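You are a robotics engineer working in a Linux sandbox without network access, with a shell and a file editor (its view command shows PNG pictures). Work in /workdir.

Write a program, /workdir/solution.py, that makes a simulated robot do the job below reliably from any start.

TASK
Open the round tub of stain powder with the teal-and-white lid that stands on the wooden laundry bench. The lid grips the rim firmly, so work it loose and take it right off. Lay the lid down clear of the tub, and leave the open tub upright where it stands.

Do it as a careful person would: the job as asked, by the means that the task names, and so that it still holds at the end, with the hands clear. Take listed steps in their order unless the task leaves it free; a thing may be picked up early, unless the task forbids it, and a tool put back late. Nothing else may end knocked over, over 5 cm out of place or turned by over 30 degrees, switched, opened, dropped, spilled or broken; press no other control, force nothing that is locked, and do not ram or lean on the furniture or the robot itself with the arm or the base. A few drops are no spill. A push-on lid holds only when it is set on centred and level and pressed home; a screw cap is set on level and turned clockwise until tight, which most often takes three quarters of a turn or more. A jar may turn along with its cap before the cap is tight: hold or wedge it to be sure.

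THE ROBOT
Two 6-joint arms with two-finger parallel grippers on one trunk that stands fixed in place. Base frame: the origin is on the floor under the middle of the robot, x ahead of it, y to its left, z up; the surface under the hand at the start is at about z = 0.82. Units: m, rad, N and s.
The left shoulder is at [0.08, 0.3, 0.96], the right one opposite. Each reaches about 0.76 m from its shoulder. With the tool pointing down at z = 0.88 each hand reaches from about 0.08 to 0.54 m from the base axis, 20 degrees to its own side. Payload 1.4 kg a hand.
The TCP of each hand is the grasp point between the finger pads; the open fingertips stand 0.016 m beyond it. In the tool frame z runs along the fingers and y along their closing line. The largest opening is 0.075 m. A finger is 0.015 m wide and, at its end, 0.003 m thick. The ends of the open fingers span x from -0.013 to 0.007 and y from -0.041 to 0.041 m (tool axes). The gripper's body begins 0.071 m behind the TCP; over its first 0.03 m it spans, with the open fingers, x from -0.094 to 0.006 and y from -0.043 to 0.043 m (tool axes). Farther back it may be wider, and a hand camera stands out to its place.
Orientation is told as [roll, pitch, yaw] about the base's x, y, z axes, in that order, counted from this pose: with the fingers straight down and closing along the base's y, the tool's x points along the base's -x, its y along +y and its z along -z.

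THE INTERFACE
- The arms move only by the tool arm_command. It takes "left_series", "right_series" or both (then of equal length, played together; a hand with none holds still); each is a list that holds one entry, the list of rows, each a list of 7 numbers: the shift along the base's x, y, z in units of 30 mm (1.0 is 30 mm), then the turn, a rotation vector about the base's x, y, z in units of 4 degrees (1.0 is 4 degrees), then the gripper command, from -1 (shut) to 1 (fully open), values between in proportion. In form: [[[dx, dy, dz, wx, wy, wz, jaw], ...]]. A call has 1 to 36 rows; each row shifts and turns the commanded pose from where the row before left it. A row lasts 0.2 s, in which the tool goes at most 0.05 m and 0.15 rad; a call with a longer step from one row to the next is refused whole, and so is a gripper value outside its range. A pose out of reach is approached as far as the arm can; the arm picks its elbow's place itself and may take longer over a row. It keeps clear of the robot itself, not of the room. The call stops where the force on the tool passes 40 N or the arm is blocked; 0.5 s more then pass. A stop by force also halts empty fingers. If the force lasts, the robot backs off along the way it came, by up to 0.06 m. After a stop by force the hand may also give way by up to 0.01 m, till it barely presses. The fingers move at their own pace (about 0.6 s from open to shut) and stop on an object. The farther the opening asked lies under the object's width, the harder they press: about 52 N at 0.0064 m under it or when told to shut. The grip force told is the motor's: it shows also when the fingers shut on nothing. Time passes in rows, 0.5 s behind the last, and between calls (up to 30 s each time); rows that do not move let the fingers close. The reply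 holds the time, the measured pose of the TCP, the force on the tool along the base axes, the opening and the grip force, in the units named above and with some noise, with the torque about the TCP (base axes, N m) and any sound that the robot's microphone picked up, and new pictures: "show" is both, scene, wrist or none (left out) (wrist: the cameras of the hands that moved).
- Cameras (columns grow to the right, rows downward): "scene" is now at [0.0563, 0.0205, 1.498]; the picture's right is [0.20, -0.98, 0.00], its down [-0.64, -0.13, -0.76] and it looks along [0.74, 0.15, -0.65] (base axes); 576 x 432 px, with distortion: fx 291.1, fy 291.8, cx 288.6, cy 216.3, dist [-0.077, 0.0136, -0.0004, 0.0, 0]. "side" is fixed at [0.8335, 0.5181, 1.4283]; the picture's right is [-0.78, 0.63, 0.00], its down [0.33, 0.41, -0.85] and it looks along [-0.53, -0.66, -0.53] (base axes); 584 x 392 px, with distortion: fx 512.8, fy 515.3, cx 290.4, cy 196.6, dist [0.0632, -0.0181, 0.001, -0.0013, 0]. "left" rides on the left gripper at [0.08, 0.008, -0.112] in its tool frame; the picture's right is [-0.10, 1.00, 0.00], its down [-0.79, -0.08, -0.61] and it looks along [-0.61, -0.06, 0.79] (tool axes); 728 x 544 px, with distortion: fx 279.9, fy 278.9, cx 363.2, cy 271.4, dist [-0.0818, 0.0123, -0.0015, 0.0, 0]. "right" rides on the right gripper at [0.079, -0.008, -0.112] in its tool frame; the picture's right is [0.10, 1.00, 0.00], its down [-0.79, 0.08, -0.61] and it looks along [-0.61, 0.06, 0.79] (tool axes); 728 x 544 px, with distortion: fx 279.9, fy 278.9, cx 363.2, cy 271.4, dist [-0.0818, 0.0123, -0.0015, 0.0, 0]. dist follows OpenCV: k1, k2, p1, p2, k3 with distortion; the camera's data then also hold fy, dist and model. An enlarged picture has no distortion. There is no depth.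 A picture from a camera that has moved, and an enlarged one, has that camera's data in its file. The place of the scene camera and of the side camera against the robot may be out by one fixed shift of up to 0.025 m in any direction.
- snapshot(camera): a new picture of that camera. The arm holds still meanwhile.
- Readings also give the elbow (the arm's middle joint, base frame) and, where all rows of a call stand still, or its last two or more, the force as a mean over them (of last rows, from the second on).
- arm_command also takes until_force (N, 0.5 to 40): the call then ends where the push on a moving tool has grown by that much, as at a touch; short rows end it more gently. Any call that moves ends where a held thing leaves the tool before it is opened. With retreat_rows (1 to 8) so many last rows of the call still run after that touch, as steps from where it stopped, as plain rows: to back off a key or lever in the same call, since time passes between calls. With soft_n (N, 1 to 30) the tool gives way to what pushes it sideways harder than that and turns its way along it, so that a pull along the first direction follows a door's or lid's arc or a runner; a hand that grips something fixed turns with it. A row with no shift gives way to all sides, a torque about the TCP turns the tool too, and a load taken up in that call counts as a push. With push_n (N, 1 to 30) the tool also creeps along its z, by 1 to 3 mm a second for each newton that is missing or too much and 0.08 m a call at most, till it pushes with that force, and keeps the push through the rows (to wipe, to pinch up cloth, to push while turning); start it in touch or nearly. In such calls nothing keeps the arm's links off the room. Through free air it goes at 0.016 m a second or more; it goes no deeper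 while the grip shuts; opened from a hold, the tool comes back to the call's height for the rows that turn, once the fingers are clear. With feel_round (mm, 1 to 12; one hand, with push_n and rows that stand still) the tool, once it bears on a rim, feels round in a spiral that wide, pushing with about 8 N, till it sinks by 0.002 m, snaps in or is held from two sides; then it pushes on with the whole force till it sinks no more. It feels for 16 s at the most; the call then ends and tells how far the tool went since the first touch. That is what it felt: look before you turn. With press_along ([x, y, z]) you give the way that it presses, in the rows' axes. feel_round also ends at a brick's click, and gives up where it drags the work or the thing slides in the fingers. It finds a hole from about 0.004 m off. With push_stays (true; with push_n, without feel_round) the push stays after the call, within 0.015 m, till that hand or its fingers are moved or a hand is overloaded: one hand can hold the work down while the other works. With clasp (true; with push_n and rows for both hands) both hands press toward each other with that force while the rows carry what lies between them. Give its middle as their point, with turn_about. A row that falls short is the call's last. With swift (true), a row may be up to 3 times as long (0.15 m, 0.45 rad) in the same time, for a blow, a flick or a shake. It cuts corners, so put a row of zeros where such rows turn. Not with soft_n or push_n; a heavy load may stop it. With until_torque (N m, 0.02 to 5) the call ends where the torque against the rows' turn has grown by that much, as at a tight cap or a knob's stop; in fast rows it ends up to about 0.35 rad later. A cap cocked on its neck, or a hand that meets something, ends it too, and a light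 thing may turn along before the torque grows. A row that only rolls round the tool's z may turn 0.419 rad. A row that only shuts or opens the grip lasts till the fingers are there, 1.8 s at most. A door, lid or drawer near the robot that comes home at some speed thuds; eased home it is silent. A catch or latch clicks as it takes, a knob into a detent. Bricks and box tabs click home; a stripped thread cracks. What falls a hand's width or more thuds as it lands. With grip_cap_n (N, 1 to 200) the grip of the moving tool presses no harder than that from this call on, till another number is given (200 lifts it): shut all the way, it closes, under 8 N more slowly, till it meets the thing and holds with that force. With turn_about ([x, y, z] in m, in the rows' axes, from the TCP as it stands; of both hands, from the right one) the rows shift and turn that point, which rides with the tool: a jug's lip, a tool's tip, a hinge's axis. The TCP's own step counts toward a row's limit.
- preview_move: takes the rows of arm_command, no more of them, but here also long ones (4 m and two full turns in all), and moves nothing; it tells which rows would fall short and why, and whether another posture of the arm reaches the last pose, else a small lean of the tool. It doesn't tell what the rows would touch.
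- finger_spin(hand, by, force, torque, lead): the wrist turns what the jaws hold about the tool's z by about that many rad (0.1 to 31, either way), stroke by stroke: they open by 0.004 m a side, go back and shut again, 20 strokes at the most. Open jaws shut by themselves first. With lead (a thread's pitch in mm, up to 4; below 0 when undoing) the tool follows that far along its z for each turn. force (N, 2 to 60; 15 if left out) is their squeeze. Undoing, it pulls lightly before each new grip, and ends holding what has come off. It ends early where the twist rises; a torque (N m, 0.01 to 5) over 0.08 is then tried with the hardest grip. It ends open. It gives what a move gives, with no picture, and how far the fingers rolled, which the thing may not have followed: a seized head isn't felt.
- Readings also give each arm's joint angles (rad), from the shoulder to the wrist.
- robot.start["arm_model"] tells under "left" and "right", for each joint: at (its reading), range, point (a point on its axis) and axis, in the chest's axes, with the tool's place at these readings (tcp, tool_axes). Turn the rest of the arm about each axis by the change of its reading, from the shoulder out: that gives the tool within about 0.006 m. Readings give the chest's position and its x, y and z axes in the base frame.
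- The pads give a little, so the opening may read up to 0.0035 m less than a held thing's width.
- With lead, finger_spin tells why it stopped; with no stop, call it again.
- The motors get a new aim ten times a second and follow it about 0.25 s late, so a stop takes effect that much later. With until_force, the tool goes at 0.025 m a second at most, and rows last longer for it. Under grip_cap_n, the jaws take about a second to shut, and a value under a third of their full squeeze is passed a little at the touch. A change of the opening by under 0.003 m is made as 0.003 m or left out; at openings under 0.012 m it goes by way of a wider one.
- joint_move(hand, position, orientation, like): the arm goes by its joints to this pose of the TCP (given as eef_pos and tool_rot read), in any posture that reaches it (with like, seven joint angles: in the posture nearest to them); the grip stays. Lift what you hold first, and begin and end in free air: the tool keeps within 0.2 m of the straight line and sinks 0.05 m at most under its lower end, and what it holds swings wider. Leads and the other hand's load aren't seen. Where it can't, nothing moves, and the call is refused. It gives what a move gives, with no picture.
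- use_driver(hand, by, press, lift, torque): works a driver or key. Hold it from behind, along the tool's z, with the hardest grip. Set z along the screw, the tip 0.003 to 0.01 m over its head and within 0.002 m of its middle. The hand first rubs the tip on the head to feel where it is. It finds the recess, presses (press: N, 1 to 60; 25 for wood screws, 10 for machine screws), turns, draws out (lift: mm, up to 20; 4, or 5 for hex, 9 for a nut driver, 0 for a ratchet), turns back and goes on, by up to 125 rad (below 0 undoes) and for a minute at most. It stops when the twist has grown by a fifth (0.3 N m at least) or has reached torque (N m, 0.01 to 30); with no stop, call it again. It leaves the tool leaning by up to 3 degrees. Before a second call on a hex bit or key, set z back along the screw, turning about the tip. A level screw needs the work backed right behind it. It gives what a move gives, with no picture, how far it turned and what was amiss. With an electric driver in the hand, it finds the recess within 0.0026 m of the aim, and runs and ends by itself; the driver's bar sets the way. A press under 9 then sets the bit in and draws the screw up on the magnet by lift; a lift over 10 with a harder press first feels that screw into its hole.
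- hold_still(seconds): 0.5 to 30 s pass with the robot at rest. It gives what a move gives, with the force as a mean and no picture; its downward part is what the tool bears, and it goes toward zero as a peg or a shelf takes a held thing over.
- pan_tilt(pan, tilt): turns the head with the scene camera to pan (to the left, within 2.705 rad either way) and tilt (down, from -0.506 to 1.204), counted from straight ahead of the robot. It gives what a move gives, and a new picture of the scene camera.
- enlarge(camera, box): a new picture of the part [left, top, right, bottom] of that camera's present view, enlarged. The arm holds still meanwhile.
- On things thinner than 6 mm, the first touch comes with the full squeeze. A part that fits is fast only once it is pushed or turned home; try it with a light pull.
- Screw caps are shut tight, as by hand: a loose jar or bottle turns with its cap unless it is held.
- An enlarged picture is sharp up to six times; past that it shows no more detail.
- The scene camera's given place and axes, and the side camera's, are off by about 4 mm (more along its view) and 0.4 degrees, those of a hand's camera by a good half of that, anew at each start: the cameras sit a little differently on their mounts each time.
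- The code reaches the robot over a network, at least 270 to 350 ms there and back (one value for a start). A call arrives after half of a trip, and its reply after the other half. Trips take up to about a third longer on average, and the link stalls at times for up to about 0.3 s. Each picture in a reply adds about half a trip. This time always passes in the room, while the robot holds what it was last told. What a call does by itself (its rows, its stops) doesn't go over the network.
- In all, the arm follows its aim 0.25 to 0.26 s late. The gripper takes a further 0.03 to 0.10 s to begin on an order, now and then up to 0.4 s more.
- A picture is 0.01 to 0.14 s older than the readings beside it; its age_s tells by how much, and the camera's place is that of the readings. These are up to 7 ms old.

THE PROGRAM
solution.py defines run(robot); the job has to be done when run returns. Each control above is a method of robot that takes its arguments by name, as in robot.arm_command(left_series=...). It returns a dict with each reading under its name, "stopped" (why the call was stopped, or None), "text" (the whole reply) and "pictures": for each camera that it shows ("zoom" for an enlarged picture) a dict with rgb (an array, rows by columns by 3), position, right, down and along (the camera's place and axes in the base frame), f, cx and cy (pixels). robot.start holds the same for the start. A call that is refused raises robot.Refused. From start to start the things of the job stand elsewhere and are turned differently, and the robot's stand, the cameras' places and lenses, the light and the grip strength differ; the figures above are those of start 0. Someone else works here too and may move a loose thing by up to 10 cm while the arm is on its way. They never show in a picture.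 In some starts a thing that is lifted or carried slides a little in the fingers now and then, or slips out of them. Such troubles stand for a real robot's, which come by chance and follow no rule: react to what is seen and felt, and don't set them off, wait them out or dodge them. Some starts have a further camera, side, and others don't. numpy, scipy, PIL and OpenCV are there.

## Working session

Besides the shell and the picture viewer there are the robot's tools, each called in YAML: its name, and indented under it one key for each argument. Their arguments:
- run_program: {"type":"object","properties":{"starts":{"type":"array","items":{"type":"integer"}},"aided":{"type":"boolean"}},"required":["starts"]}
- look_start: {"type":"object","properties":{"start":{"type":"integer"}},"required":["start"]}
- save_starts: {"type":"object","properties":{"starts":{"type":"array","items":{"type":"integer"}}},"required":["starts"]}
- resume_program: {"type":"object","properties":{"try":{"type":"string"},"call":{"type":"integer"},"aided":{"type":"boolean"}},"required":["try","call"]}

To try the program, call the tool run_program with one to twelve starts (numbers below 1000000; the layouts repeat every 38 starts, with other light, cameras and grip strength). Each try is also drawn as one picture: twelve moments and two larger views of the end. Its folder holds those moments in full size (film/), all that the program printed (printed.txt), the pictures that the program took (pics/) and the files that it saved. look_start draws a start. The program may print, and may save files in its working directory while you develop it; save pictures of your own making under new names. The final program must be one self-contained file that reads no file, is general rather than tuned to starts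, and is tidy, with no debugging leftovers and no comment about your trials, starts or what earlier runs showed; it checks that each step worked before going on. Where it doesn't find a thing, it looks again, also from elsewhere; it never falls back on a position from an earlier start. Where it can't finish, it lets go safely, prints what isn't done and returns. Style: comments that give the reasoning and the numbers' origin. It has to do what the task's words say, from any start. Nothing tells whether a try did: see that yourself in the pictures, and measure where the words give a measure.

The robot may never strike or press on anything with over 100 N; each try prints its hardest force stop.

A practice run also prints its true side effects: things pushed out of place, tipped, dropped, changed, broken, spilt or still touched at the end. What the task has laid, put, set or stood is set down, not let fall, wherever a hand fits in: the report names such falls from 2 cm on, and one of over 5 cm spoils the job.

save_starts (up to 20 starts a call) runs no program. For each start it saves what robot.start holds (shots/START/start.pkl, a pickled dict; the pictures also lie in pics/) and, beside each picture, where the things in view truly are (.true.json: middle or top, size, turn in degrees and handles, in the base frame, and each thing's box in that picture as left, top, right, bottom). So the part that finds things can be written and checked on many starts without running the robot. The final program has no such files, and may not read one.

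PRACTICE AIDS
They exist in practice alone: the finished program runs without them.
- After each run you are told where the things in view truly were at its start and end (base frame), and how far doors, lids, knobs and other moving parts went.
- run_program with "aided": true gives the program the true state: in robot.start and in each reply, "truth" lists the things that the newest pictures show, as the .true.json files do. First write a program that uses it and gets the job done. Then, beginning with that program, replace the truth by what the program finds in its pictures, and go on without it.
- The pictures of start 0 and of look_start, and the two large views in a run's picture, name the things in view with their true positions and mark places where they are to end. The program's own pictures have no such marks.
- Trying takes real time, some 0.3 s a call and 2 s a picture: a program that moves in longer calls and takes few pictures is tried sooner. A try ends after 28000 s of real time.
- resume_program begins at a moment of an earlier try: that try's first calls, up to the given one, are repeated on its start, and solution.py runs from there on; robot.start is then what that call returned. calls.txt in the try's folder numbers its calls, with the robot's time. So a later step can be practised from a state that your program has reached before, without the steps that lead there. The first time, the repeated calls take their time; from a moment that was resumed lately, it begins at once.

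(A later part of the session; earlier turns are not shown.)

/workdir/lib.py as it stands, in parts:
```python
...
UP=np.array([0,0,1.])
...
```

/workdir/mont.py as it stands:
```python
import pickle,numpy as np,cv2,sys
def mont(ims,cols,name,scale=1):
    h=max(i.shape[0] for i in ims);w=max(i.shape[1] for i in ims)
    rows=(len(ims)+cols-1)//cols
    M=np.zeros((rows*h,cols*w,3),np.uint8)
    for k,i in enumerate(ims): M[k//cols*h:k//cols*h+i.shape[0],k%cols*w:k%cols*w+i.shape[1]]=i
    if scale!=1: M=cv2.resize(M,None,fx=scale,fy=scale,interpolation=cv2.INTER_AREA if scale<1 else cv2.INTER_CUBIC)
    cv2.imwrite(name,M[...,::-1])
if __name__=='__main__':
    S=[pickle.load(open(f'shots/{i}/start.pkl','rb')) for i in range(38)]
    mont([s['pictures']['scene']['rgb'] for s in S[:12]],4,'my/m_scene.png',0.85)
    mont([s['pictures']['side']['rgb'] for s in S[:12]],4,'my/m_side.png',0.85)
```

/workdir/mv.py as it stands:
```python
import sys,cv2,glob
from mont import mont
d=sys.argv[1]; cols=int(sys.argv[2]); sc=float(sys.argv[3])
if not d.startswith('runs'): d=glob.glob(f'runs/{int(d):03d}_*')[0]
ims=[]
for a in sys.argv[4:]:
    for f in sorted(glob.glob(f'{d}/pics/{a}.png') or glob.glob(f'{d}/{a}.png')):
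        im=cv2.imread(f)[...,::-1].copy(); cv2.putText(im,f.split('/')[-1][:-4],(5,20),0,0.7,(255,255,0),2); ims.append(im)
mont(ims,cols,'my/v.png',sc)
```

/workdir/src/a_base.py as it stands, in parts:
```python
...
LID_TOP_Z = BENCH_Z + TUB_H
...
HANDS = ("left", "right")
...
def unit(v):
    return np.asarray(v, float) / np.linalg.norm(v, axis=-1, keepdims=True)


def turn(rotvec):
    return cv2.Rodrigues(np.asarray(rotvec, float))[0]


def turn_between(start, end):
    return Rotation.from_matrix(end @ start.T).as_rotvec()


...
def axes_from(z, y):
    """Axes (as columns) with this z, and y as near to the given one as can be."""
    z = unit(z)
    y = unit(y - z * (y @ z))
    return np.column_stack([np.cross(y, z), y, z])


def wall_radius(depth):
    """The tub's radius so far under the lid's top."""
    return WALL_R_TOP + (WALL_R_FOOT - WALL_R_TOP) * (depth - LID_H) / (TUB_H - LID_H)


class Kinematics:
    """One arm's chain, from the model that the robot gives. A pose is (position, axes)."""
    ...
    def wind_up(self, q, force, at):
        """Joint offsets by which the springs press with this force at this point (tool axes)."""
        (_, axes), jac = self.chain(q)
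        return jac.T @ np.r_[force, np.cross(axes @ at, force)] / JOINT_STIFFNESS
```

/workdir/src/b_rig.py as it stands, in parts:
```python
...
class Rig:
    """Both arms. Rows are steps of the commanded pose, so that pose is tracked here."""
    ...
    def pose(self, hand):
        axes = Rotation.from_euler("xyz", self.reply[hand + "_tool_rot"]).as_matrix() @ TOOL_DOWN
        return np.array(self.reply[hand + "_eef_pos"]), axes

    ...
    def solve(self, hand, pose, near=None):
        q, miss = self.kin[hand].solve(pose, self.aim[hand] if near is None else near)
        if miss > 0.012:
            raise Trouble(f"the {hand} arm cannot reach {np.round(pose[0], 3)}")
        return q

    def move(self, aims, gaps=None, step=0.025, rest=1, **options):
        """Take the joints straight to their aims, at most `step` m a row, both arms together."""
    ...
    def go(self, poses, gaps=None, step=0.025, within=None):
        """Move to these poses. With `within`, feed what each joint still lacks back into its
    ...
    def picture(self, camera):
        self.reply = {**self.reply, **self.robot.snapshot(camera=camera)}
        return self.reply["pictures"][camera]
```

```bash
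cd /workdir && cat runs/012_start0/printed.txt; ls runs/012_start0/pics | grep png | tr '\n' ' '; cat runs/012_start0/calls.txt | cut -c1-160 | head -50; python -c "
import pickle,numpy as np
s=pickle.load(open('shots/0/start.pkl','rb'))
print(s.keys())
for h in ('left','right'):
    print(h, {k:np.round(np.array(v),3).tolist() if k!='note' and not isinstance(v,str) else v for k,v in s['arm_model'][h].items()})
"
```

```text
up         t1.6 l p[0.4169 0.2989 0.9525] e[-3.1 -1.1  2.5] eR[-0.2 -0.3 -0.3] F[-7.9, 0.0, -3.3] T[-0.04, -0.08, -0.02] gap0.075 g0.1
up         t1.6 r p[ 0.4179 -0.2504  0.9812] e[-2.1 -0.4  1.2] eR[ 0.5 -0.3  0.2] F[-7.9, -2.0, -3.2] T[0.05, -0.05, 0.09] gap0.075 g0.1
       tub [0.527, 0.076, 0.883] y-170 t0 lid [0.527, 0.076, 0.944] y-170 t0
near       t5.4 l p[0.4945 0.1781 0.9255] e[ 1.5 -2.5  3.5] eR[ 0.  -0.1  0.1] F[-3.6, -0.2, 2.6] T[0.06, 0.17, 0.11] gap0.075 g0.0
near       t5.4 r p[ 0.5058 -0.0251  0.942 ] e[-0.4 -3.3  6. ] eR[-1.5 -0.3  0.1] F[-5.4, -0.5, 3.8] T[-0.08, 0.03, 0.05] gap0.0121 g0.1
near       t7.3 l p[0.5064 0.1328 0.9237] e[-2.1 -0.3  1.7] eR[-0.4 -0.1 -0.2] F[0.2, 2.1, -0.5] T[0.0, 0.0, -0.11] gap0.075 g0.0
near       t7.3 r p[ 0.5086 -0.0071  0.9228] e[-1.8 -4.8  6.8] eR[-1.2 -0.4  0.3] F[-3.3, -1.8, 2.5] T[0.01, 0.01, 0.04] gap0.0121 g0.0
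touch      t9.1 l p[0.5102 0.1249 0.9225] e[-2.6  5.2  0.5] eR[-0.3  0.5  0.3] F[-4.9, 1.8, 2.2] T[0.0, 0.06, -0.05] gap0.075 g0.0
touch      t9.1 r p[0.5146 0.0082 0.9229] e[ 0.1 -9.1  6.9] eR[-1.2 -0.7 -0.1] F[-4.9, -3.4, 2.3] T[-0.02, -0.02, 0.07] gap0.012 g0.1
       tub [0.531, 0.077, 0.883] y-168 t0 lid [0.531, 0.077, 0.944] y-168 t0
N8         t12.2 l p[0.5088 0.1229 0.923 ] e[24.5 25.3  1.1] eR[ 2.8 -2.9  6.2] F[-1.8, 5.5, 0.6] T[0.0, -0.01, 0.23] gap0.075 g0.1
N8         t12.2 r p[0.5147 0.0096 0.9239] e[  5.5 -16.5  -1.3] eR[-0.9 -0.4 -0.9] F[2.3, -6.7, -2.2] T[0.05, 0.05, -0.03] gap0.0118 g0.1
N16        t14.4 l p[0.5071 0.1202 0.9233] e[50.2 46.7  0.7] eR[ 5.2 -6.2 12.3] F[0.1, 11.8, 1.4] T[0.02, -0.14, 0.6] gap0.075 g0.3
N16        t14.4 r p[0.5138 0.0116 0.9244] e[ 10.8 -32.3  -3.1] eR[-1.3 -0.6 -1.4] F[0.4, -12.4, -0.8] T[0.01, 0.04, 0.03] gap0.0118 g0.0
N24        t16.6 l p[0.5059 0.1178 0.9238] e[77.4 65.  -1. ] eR[  7.5 -10.   18.2] F[1.8, 19.7, 2.5] T[0.0, -0.2, 0.81] gap0.075 g0.4
N24        t16.6 r p[0.5127 0.0136 0.9247] e[ 16.5 -47.9  -5. ] eR[-1.4 -0.6 -1.9] F[-4.4, -20.5, 0.7] T[-0.08, 0.03, 0.01] gap0.0117 g0.1
gap0.015   t18.9 r p[0.5131 0.0134 0.9259] e[ 16.9 -47.9  -5.6] eR[-1.4 -0.6 -1.7] F[-2.1, -19.1, -0.5] T[-0.12, 0.05, -0.03] gap0.0144 g0.0
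gap0.018   t21.4 r p[0.5132 0.0134 0.9277] e[ 16.9 -47.6  -5.6] eR[-1.4 -0.5 -1.9] F[1.8, -18.6, -2.8] T[-0.12, 0.08, 0.05] gap0.0181 g0.0
gap0.021   t23.9 r p[0.5132 0.013  0.9289] e[ 16.9 -47.8  -6.2] eR[-1.3 -0.5 -1.8] F[0.4, -19.6, -2.4] T[-0.1, -0.03, 0.02] gap0.0208 g0.1
gap0.024   t26.4 r p[0.5131 0.013  0.93  ] e[ 16.8 -47.5  -6.9] eR[-1.3 -0.6 -1.9] F[-1.1, -19.5, -1.1] T[-0.16, 0.05, 0.04] gap0.0232 g0.0
gap0.027   t28.8 r p[0.5137 0.0129 0.9312] e[ 17.4 -47.3  -7.5] eR[-1.7 -0.4 -1.7] F[0.6, -19.0, -2.0] T[-0.23, 0.05, 0.12] gap0.0268 g0.0
       tub [0.531, 0.077, 0.883] y-168 t0 lid [0.531, 0.077, 0.946] y-168 t1
       heard: pop
gap0.031   t31.3 r p[0.514  0.0127 0.9327] e[ 17.6 -47.2  -8.4] eR[-1.8 -0.1 -1.8] F[1.7, -18.0, -2.6] T[-0.19, 0.04, 0.07] gap0.0305 g0.1
       tub [0.531, 0.077, 0.883] y-168 t0 lid [0.532, 0.077, 0.948] y-167 t4
gap0.035   t33.8 r p[0.5143 0.0124 0.9348] e[ 17.9 -47.1  -8.6] eR[-1.8  0.3 -1.8] F[2.7, -17.0, -3.0] T[-0.21, -0.01, 0.02] gap0.0353 g0.1
       tub [0.531, 0.077, 0.883] y-168 t0 lid [0.531, 0.078, 0.947] y-167 t3
000_left.png 000_right.png 000_scene.png 000_side.png 005_left.png 005_right.png 006_zoom.png 011_right.png 012_right.png 014_zoom.png 015_right.png 016_zoom.png 017_right.png 018_zoom.png 020_right.png 021_zoom.png 022_right.png 023_zoom.png 024_right.png 026_zoom.png 027_right.png 028_zoom.png 029_zoom.png 1 1.6 s arm_command
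2 5.4 s arm_command
3 7.3 s arm_command
4 9.1 s arm_command
5 9.8 s enlarge
6 12.2 s arm_command
7 14.4 s arm_command
8 16.6 s arm_command
9 16.9 s snapshot
10 18.9 s arm_command
11 19.4 s enlarge
12 21.4 s arm_command
13 21.9 s enlarge
14 23.9 s arm_command
15 24.4 s enlarge
16 26.4 s arm_command
17 26.8 s enlarge
18 28.8 s arm_command
19 29.3 s enlarge
20 31.3 s arm_command
21 31.8 s enlarge
22 33.8 s arm_command
23 34.3 s enlarge
24 34.8 s enlarge
dict_keys(['stopped', 'text', 't', 'left_eef_pos', 'left_tool_rot', 'left_contact_force', 'left_wrist_torque', 'left_finger_gap', 'left_grasp_force', 'left_joint angles', 'left_elbow', 'right_eef_pos', 'right_tool_rot', 'right_contact_force', 'right_wrist_torque', 'right_finger_gap', 'right_grasp_force', 'right_joint angles', 'right_elbow', 'chest position', 'chest axes', 'head pan, tilt', 'pictures', 'arm_model'])Traceback (most recent call last):
    return bound(*args, **kwds)
numpy._core._exceptions._UFuncOutputCastingError: Cannot cast ufunc 'multiply' output from dtype('float64') to dtype('bool') with casting rule 'same_kind'

During handling of the above exception, another exception occurred:

Traceback (most recent call last):
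  File "<string>", line 6, in <module>
    print(h, {k:np.round(np.array(v),3).tolist() if k!='note' and not isinstance(v,str) else v for k,v in s['arm_model'][h].items()})
                ~~~~~~~~^^^^^^^^^^^^^^^
numpy._core._exceptions._UFuncOutputCastingError: Cannot cast ufunc 'multiply' output from dtype('float64') to dtype('bool') with casting rule 'same_kind'
```

View /workdir/start0/pics/000_scene.png

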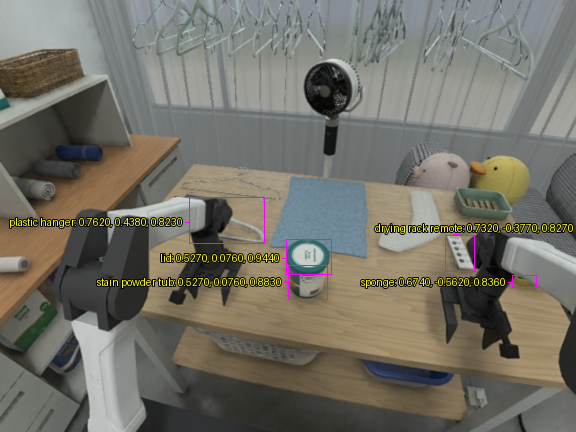

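```bash
cd /workdir && python mv.py 12 2 1.0 005_left 005_right 024_right 026_zoom
```

```text
(no output)
```

View /workdir/my/v.png

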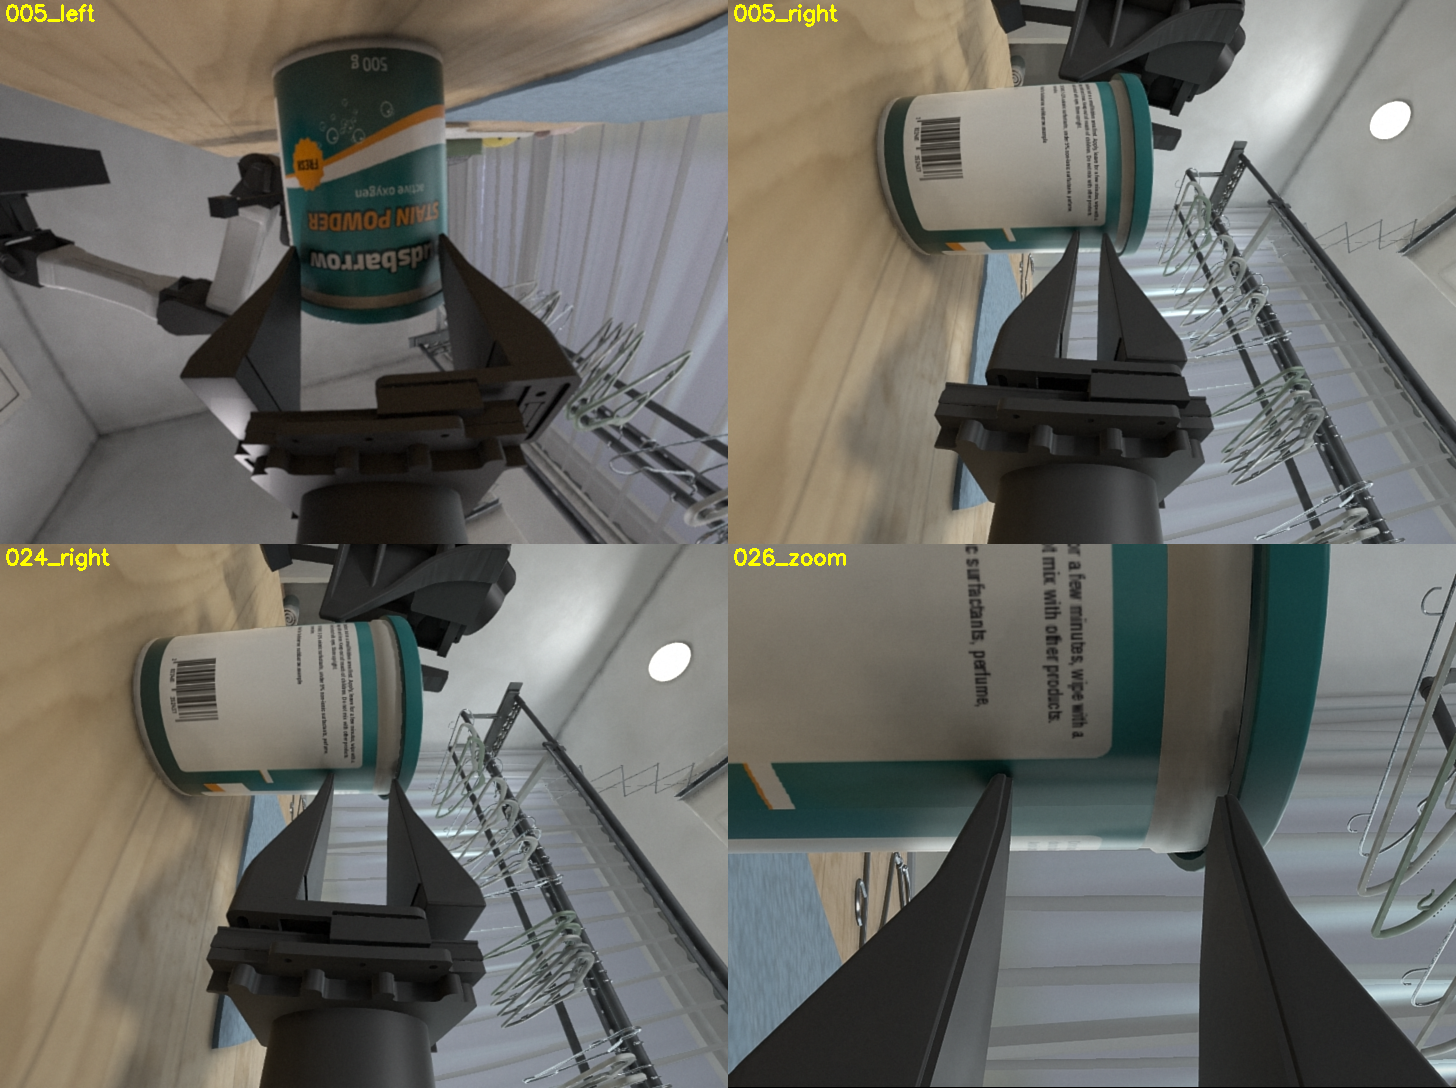

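```bash
cd /workdir && cat > src/d_plan.py <<'EOF'


# ---- Where the hands go ------------------------------------------------------------------------
PRY_SKEW_DEG, PRY_DIP_DEG, PRY_LEAN_DEG = 40, 6, 8
PRY_DEPTH = 0.031
PRY_GAP = 0.008
PROP_DIP_DEG = 15
PROP_DEPTH = 0.033
SQUEEZES = (22, 27, 31)
STANDOFF = 0.07
PRY_POSTURE = np.array([0.3, 0.8, 1.8, -1.0, 1.0, 1.7])
PROP_POSTURE = np.array([0.1, 0.4, 2.1, -0.6, 0.8, -0.3])


class Stance:
    """How the hands meet the tub. Poses are relative to the middle of the lid's top."""

    def __init__(self, prier, push_deg, prop_skew_deg):
        self.prier, self.prop = prier, HANDS[1 - HANDS.index(prier)]
        self.sense = -SIDE[prier]
        self.push_deg, self.prop_skew_deg = push_deg, prop_skew_deg
        self.push = self.heading(push_deg)
        self.postures = {self.prier: PRY_POSTURE, self.prop: PROP_POSTURE}

    def heading(self, azimuth_deg, dip_deg=0.0):
        return heading(self.sense * azimuth_deg, dip_deg)

    def pry_point(self, gap):
        return np.array([0.003, -self.sense * (gap / 2 + 0.001), TIP_Z])

    def pry_pose(self, back=0.0):
        z = self.heading(self.push_deg - PRY_SKEW_DEG, PRY_DIP_DEG)
        along = self.heading(self.push_deg - 90)
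        y = UP - np.tan(np.radians(PRY_LEAN_DEG)) * self.push
        axes = axes_from(z, self.sense * (y - along * (y @ z) / (along @ z)))
        touch = -self.push * (wall_radius(PRY_DEPTH) + back) - UP * PRY_DEPTH
        return touch - axes @ self.pry_point(PRY_GAP), axes

    def prop_pose(self, back=0.0):
        azimuth = self.push_deg - 180 + self.prop_skew_deg
        level = self.heading(azimuth)
        axes = axes_from(self.heading(azimuth, PROP_DIP_DEG), np.cross(UP, level))
        chord = np.sqrt(wall_radius(PROP_DEPTH) ** 2 - (MAX_GAP / 2) ** 2)
        return -level * (chord + back) - UP * PROP_DEPTH - axes @ [-0.005, 0, TIP_Z], axes

    def poses(self, back):
        return {self.prier: self.pry_pose(back), self.prop: self.prop_pose(back)}

    def standoffs(self):
        """Each hand points at the tub from a distance, so that its camera sees all of it."""
        reach = LID_R + STANDOFF + TIP_Z
        return {hand: (-reach * unit(axes[:, 2] * [1, 1, 0]) + UP * tcp[2], axes)
                for hand, (tcp, axes) in self.poses(0).items()}

    def loads(self, squeeze, gap):
        return {self.prier: (squeeze * self.push, self.pry_point(gap)),
                self.prop: (-squeeze * (self.push + 0.15 * UP), np.array([0, 0, TIP_Z]))}

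    def margin(self, kin, top):
        margins = []
        for hand, q in self.postures.items():
            for tcp, axes in (self.standoffs()[hand], self.poses(0)[hand]):
                # Read poses lie some 12 mm higher and 3 degrees more nose-up than true ones.
                lift = turn(np.radians(3) * unit(np.cross(axes[:, 2], UP)))
                q, miss = kin[hand].solve((top + tcp + 0.012 * UP, lift @ axes), q)
                margins.append(kin[hand].margin(q) - 20 * miss)
            wound = q + kin[hand].wind_up(q, *self.loads(SQUEEZES[-1], 0.02)[hand])
            margins.append(kin[hand].margin(wound))
        return min(margins)


def choose_stance(kin, top):
    prier = "right" if top[1] >= 0 else "left"
    options = [Stance(prier, push, skew) for push in range(80, 126, 5) for skew in (15, 25, 35)]
    return max(options, key=lambda stance: stance.margin(kin, top))
EOF
cat > t_plan.py <<'EOF'
import pickle,sys,time
for f in('a_base','b_rig','d_plan'): exec(open(f'src/{f}.py').read())
np.set_printoptions(precision=2,suppress=True,linewidth=200)
s=pickle.load(open('shots/0/start.pkl','rb'))
K={h:Kinematics(s,h) for h in HANDS}
print(K['left'].low,K['left'].high)
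for PRY_SKEW_DEG,PRY_DIP_DEG in ((45,6),(35,6),(30,3),(20,0)):
  print(PRY_SKEW_DEG,PRY_DIP_DEG)
  for x in (0.36,0.43,0.5,0.57,0.63,0.72):
    o=[]
    for y in (0,0.08,0.16,-0.25):
        t=time.time();top=np.array([x,y,LID_TOP_Z]);st=choose_stance(K,top)
        o.append(f'{st.push_deg:4d}/{st.prop_skew_deg} {st.margin(K,top):5.2f}')
    print(x,*o,sep=' | ')
print(time.time()-t)
EOF
python t_plan.py
```

```text
[-2.58 -1.54  0.03 -1.54  0.03 -2.06] [3.02 2.06 3.05 1.54 3.11 2.06]
45 6
0.36 |  120/35  0.11 |  125/35 -0.17 |  120/15  0.03 |  115/35 -0.11
0.43 |  115/15  0.14 |  115/15  0.11 |  115/15  0.16 |  120/25  0.23
0.5 |  110/15  0.25 |  115/15  0.26 |  120/15  0.25 |  125/15  0.25
0.57 |  105/15  0.26 |  115/15  0.27 |  120/15  0.26 |  110/25  0.23
0.63 |  105/15  0.26 |  115/15  0.27 |  110/15  0.24 |   95/35  0.12
0.72 |   95/25  0.24 |   90/25  0.22 |   85/35  0.11 |   85/35 -0.78
35 6
0.36 |  120/35  0.04 |  110/15 -0.10 |  115/15  0.09 |  115/35 -0.11
0.43 |  110/15  0.19 |  110/15  0.19 |  115/15  0.18 |  125/15  0.19
0.5 |  105/15  0.21 |  115/15  0.22 |  120/15  0.20 |  120/15  0.18
0.57 |  105/15  0.22 |  110/15  0.20 |  115/15  0.20 |  105/35  0.16
0.63 |  105/15  0.22 |  105/15  0.19 |  100/25  0.16 |   90/35  0.03
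0.72 |   90/25  0.17 |   85/35  0.15 |   80/35 -0.03 |   80/35 -0.84
30 3
0.36 |  115/35 -0.09 |  125/35 -0.17 |  115/15  0.05 |  115/35 -0.11
0.43 |  110/15  0.08 |  115/15  0.11 |  120/15  0.13 |  105/35  0.13
0.5 |  105/15  0.13 |  110/15  0.13 |  125/15  0.13 |  110/25  0.13
0.57 |   95/15  0.13 |  115/15  0.13 |  110/15  0.13 |  100/35  0.13
0.63 |  105/15  0.13 |  105/15  0.13 |   90/35  0.13 |   85/35 -0.04
0.72 |   80/35  0.13 |   80/35  0.13 |   80/35 -0.30 |   80/35 -1.31
20 0
0.36 |  110/15 -0.88 |  115/15 -0.60 |  115/15 -0.17 |  115/35 -0.11
0.43 |  105/15 -0.59 |  105/15 -0.22 |  100/15  0.02 |  100/35  0.04
0.5 |   95/15 -0.24 |   90/15 -0.03 |   90/25  0.04 |   95/35  0.04
0.57 |   80/15  0.02 |   80/25  0.04 |   85/35  0.05 |   95/35  0.04
0.63 |   80/15  0.01 |   80/25  0.04 |   85/35  0.04 |   80/35 -0.07
0.72 |   80/35  0.01 |   80/35 -0.26 |   80/25 -0.97 |   80/35 -1.31
1.5514163970947266
```

```bash
cd /workdir && cat > src/c1_scene.py <<'EOF'


# ---- Seeing ------------------------------------------------------------------------------------
def project(pic, points):
    """Pixels of these points; those behind the camera or far outside its view go off picture."""
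    rel = np.asarray(points, float) - pic["position"]
    depth = np.maximum(rel @ pic["along"], 1e-6)
    x, y = rel @ pic["right"] / depth, rel @ pic["down"] / depth
    r2 = np.minimum(x * x + y * y, 4.0)
    k1, k2, p1, p2, k3 = pic["dist"]
    gain = 1 + k1 * r2 + k2 * r2 ** 2 + k3 * r2 ** 3
    u = x * gain + 2 * p1 * x * y + p2 * (r2 + 2 * x * x)
    v = y * gain + 2 * p2 * x * y + p1 * (r2 + 2 * y * y)
    pixels = np.stack([pic["cx"] + pic["f"] * u, pic["cy"] + pic["fy"] * v], -1)
    return np.where(r2[..., None] < 4.0, pixels, -1000.0)


def sample(image, pixels, outside=0.0):
    """The image's values at these pixels, interpolated."""
    flat = pixels.reshape(-1, 2).astype(np.float32)
    padded = np.pad(flat, ((0, -len(flat) % 1024), (0, 0))).reshape(-1, 1024, 2)
    values = cv2.remap(image.astype(np.float32), padded, None, cv2.INTER_LINEAR,
                       borderMode=cv2.BORDER_CONSTANT, borderValue=outside)
    depth = image.shape[2:]
    return values.reshape((-1,) + depth)[:len(flat)].reshape(pixels.shape[:-1] + depth)


def tealness(rgb):
    """About 0.2 on the lid and the label, in light or shade; near or below 0 on grey and wood."""
    rgb = np.asarray(rgb, np.float32)
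    return (rgb[..., 1:].min(-1) - rgb[..., 0]) / (rgb.sum(-1) + 25)


CELL = 0.002
PLAN = np.stack(np.meshgrid(np.arange(0.15, 0.95, CELL), np.arange(-0.6, 0.6, CELL),
                            indexing="ij"), -1)


def plan_view(pic, z):
    """The picture laid onto the level plane at this height."""
    return sample(pic["rgb"], project(pic, np.dstack([PLAN, np.full(PLAN.shape[:2], z)])))


def ring_mean(image, inner, outer):
    """At each cell of a plan view, the mean over a ring about it."""
    steps = np.arange(-int(outer / CELL), int(outer / CELL) + 1) * CELL
    radius = np.hypot(*np.meshgrid(steps, steps))
    kernel = ((radius >= inner) & (radius <= outer)).astype(np.float32)
    return cv2.filter2D(image.astype(np.float32), -1, kernel / kernel.sum())


def find_lid(pic, z):
    """The middle of the lid's top at this height, or None: a teal ring round an 80 mm white disc.
    The lid scores over 0.8, nothing else over 0.4."""
    view = plan_view(pic, z)
    teal = np.clip((tealness(view) - 0.08) / 0.07, 0, 1)
    pale = (1 - teal) * (view.min(-1) > np.maximum(0.6 * view.max(-1), 40))
    score = ring_mean(teal, 0.043, 0.053) * ring_mean(pale, 0, 0.038)
    best = np.unravel_index(score.argmax(), score.shape)
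    return np.r_[PLAN[best], z] if score[best] > 0.5 else None
EOF
cat > dbg.py <<'EOF'


def log(rig, tag, hands=HANDS):
    r = rig.reply
    for h in hands:
        p, R = rig.pose(h); cp, cR = rig.kin[h].pose(rig.aim[h])
        print(f"{tag:9s} t{r['t']:.1f} {h[0]} p{np.round(p,4)} e{np.round((p-cp)*1e3,1)} eR{np.round(np.degrees(turn_between(cR,R)),1)} F{r[h+'_contact_force']} gap{r[h+'_finger_gap']} g{r[h+'_grasp_force']}")
    o = ' '.join(f"{t['name'][-3:]} {t['centre']} y{t['yaw']:.0f} t{t['tilt']}" for t in r.get('truth') or [] if t['name'] in ('lid', 'stain powder tub'))
    if o and o != getattr(rig, 'o', ''): print('      ', o)
    rig.o = o
    for l in r['text'].split('\n'):
        if 'heard' in l: print('      ', l)
EOF
cat > e7.py <<'EOF'


def run(robot):
    rig = Rig(robot)
    top = find_lid(robot.start["pictures"]["scene"], LID_TOP_Z)
    st = choose_stance(rig.kin, top)
    print(top, st.prier, st.push_deg, st.prop_skew_deg)
    rig.go({h: (rig.pose(h)[0] + [0.02, 0, 0.07], rig.pose(h)[1]) for h in HANDS})
    so = st.standoffs()
    rig.move({h: rig.solve(h, (top + so[h][0] + 0.12 * UP, so[h][1]), st.postures[h]) for h in HANDS}, {st.prier: PRY_GAP})
    log(rig, 'high')
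    top = find_lid(rig.picture('scene'), LID_TOP_Z); print(top)
    rig.go({h: (top + so[h][0] + 0.015 * UP, so[h][1]) for h in HANDS})
    log(rig, 'standoff')
    top = find_lid(rig.picture('scene'), LID_TOP_Z); print(top)
    for h in HANDS: rig.picture(h)
    t = [np.array(t['centre']) for t in rig.reply['truth'] if t['name'] == 'lid'][0] + [0, 0, 0.005]
    rig.go({h: (t + p + 0.012 * UP, R) for h, (p, R) in st.poses(0.025).items()}, within=0.003)
    log(rig, 'near')
    for h in HANDS: rig.picture(h)
EOF
cat > mk.sh <<'EOF'
#!/bin/bash
cat src/a_base.py src/b_rig.py src/c*.py src/d_plan.py dbg.py $@ > solution.py
EOF
./mk.sh e7.py
```

```text
(no output)
```

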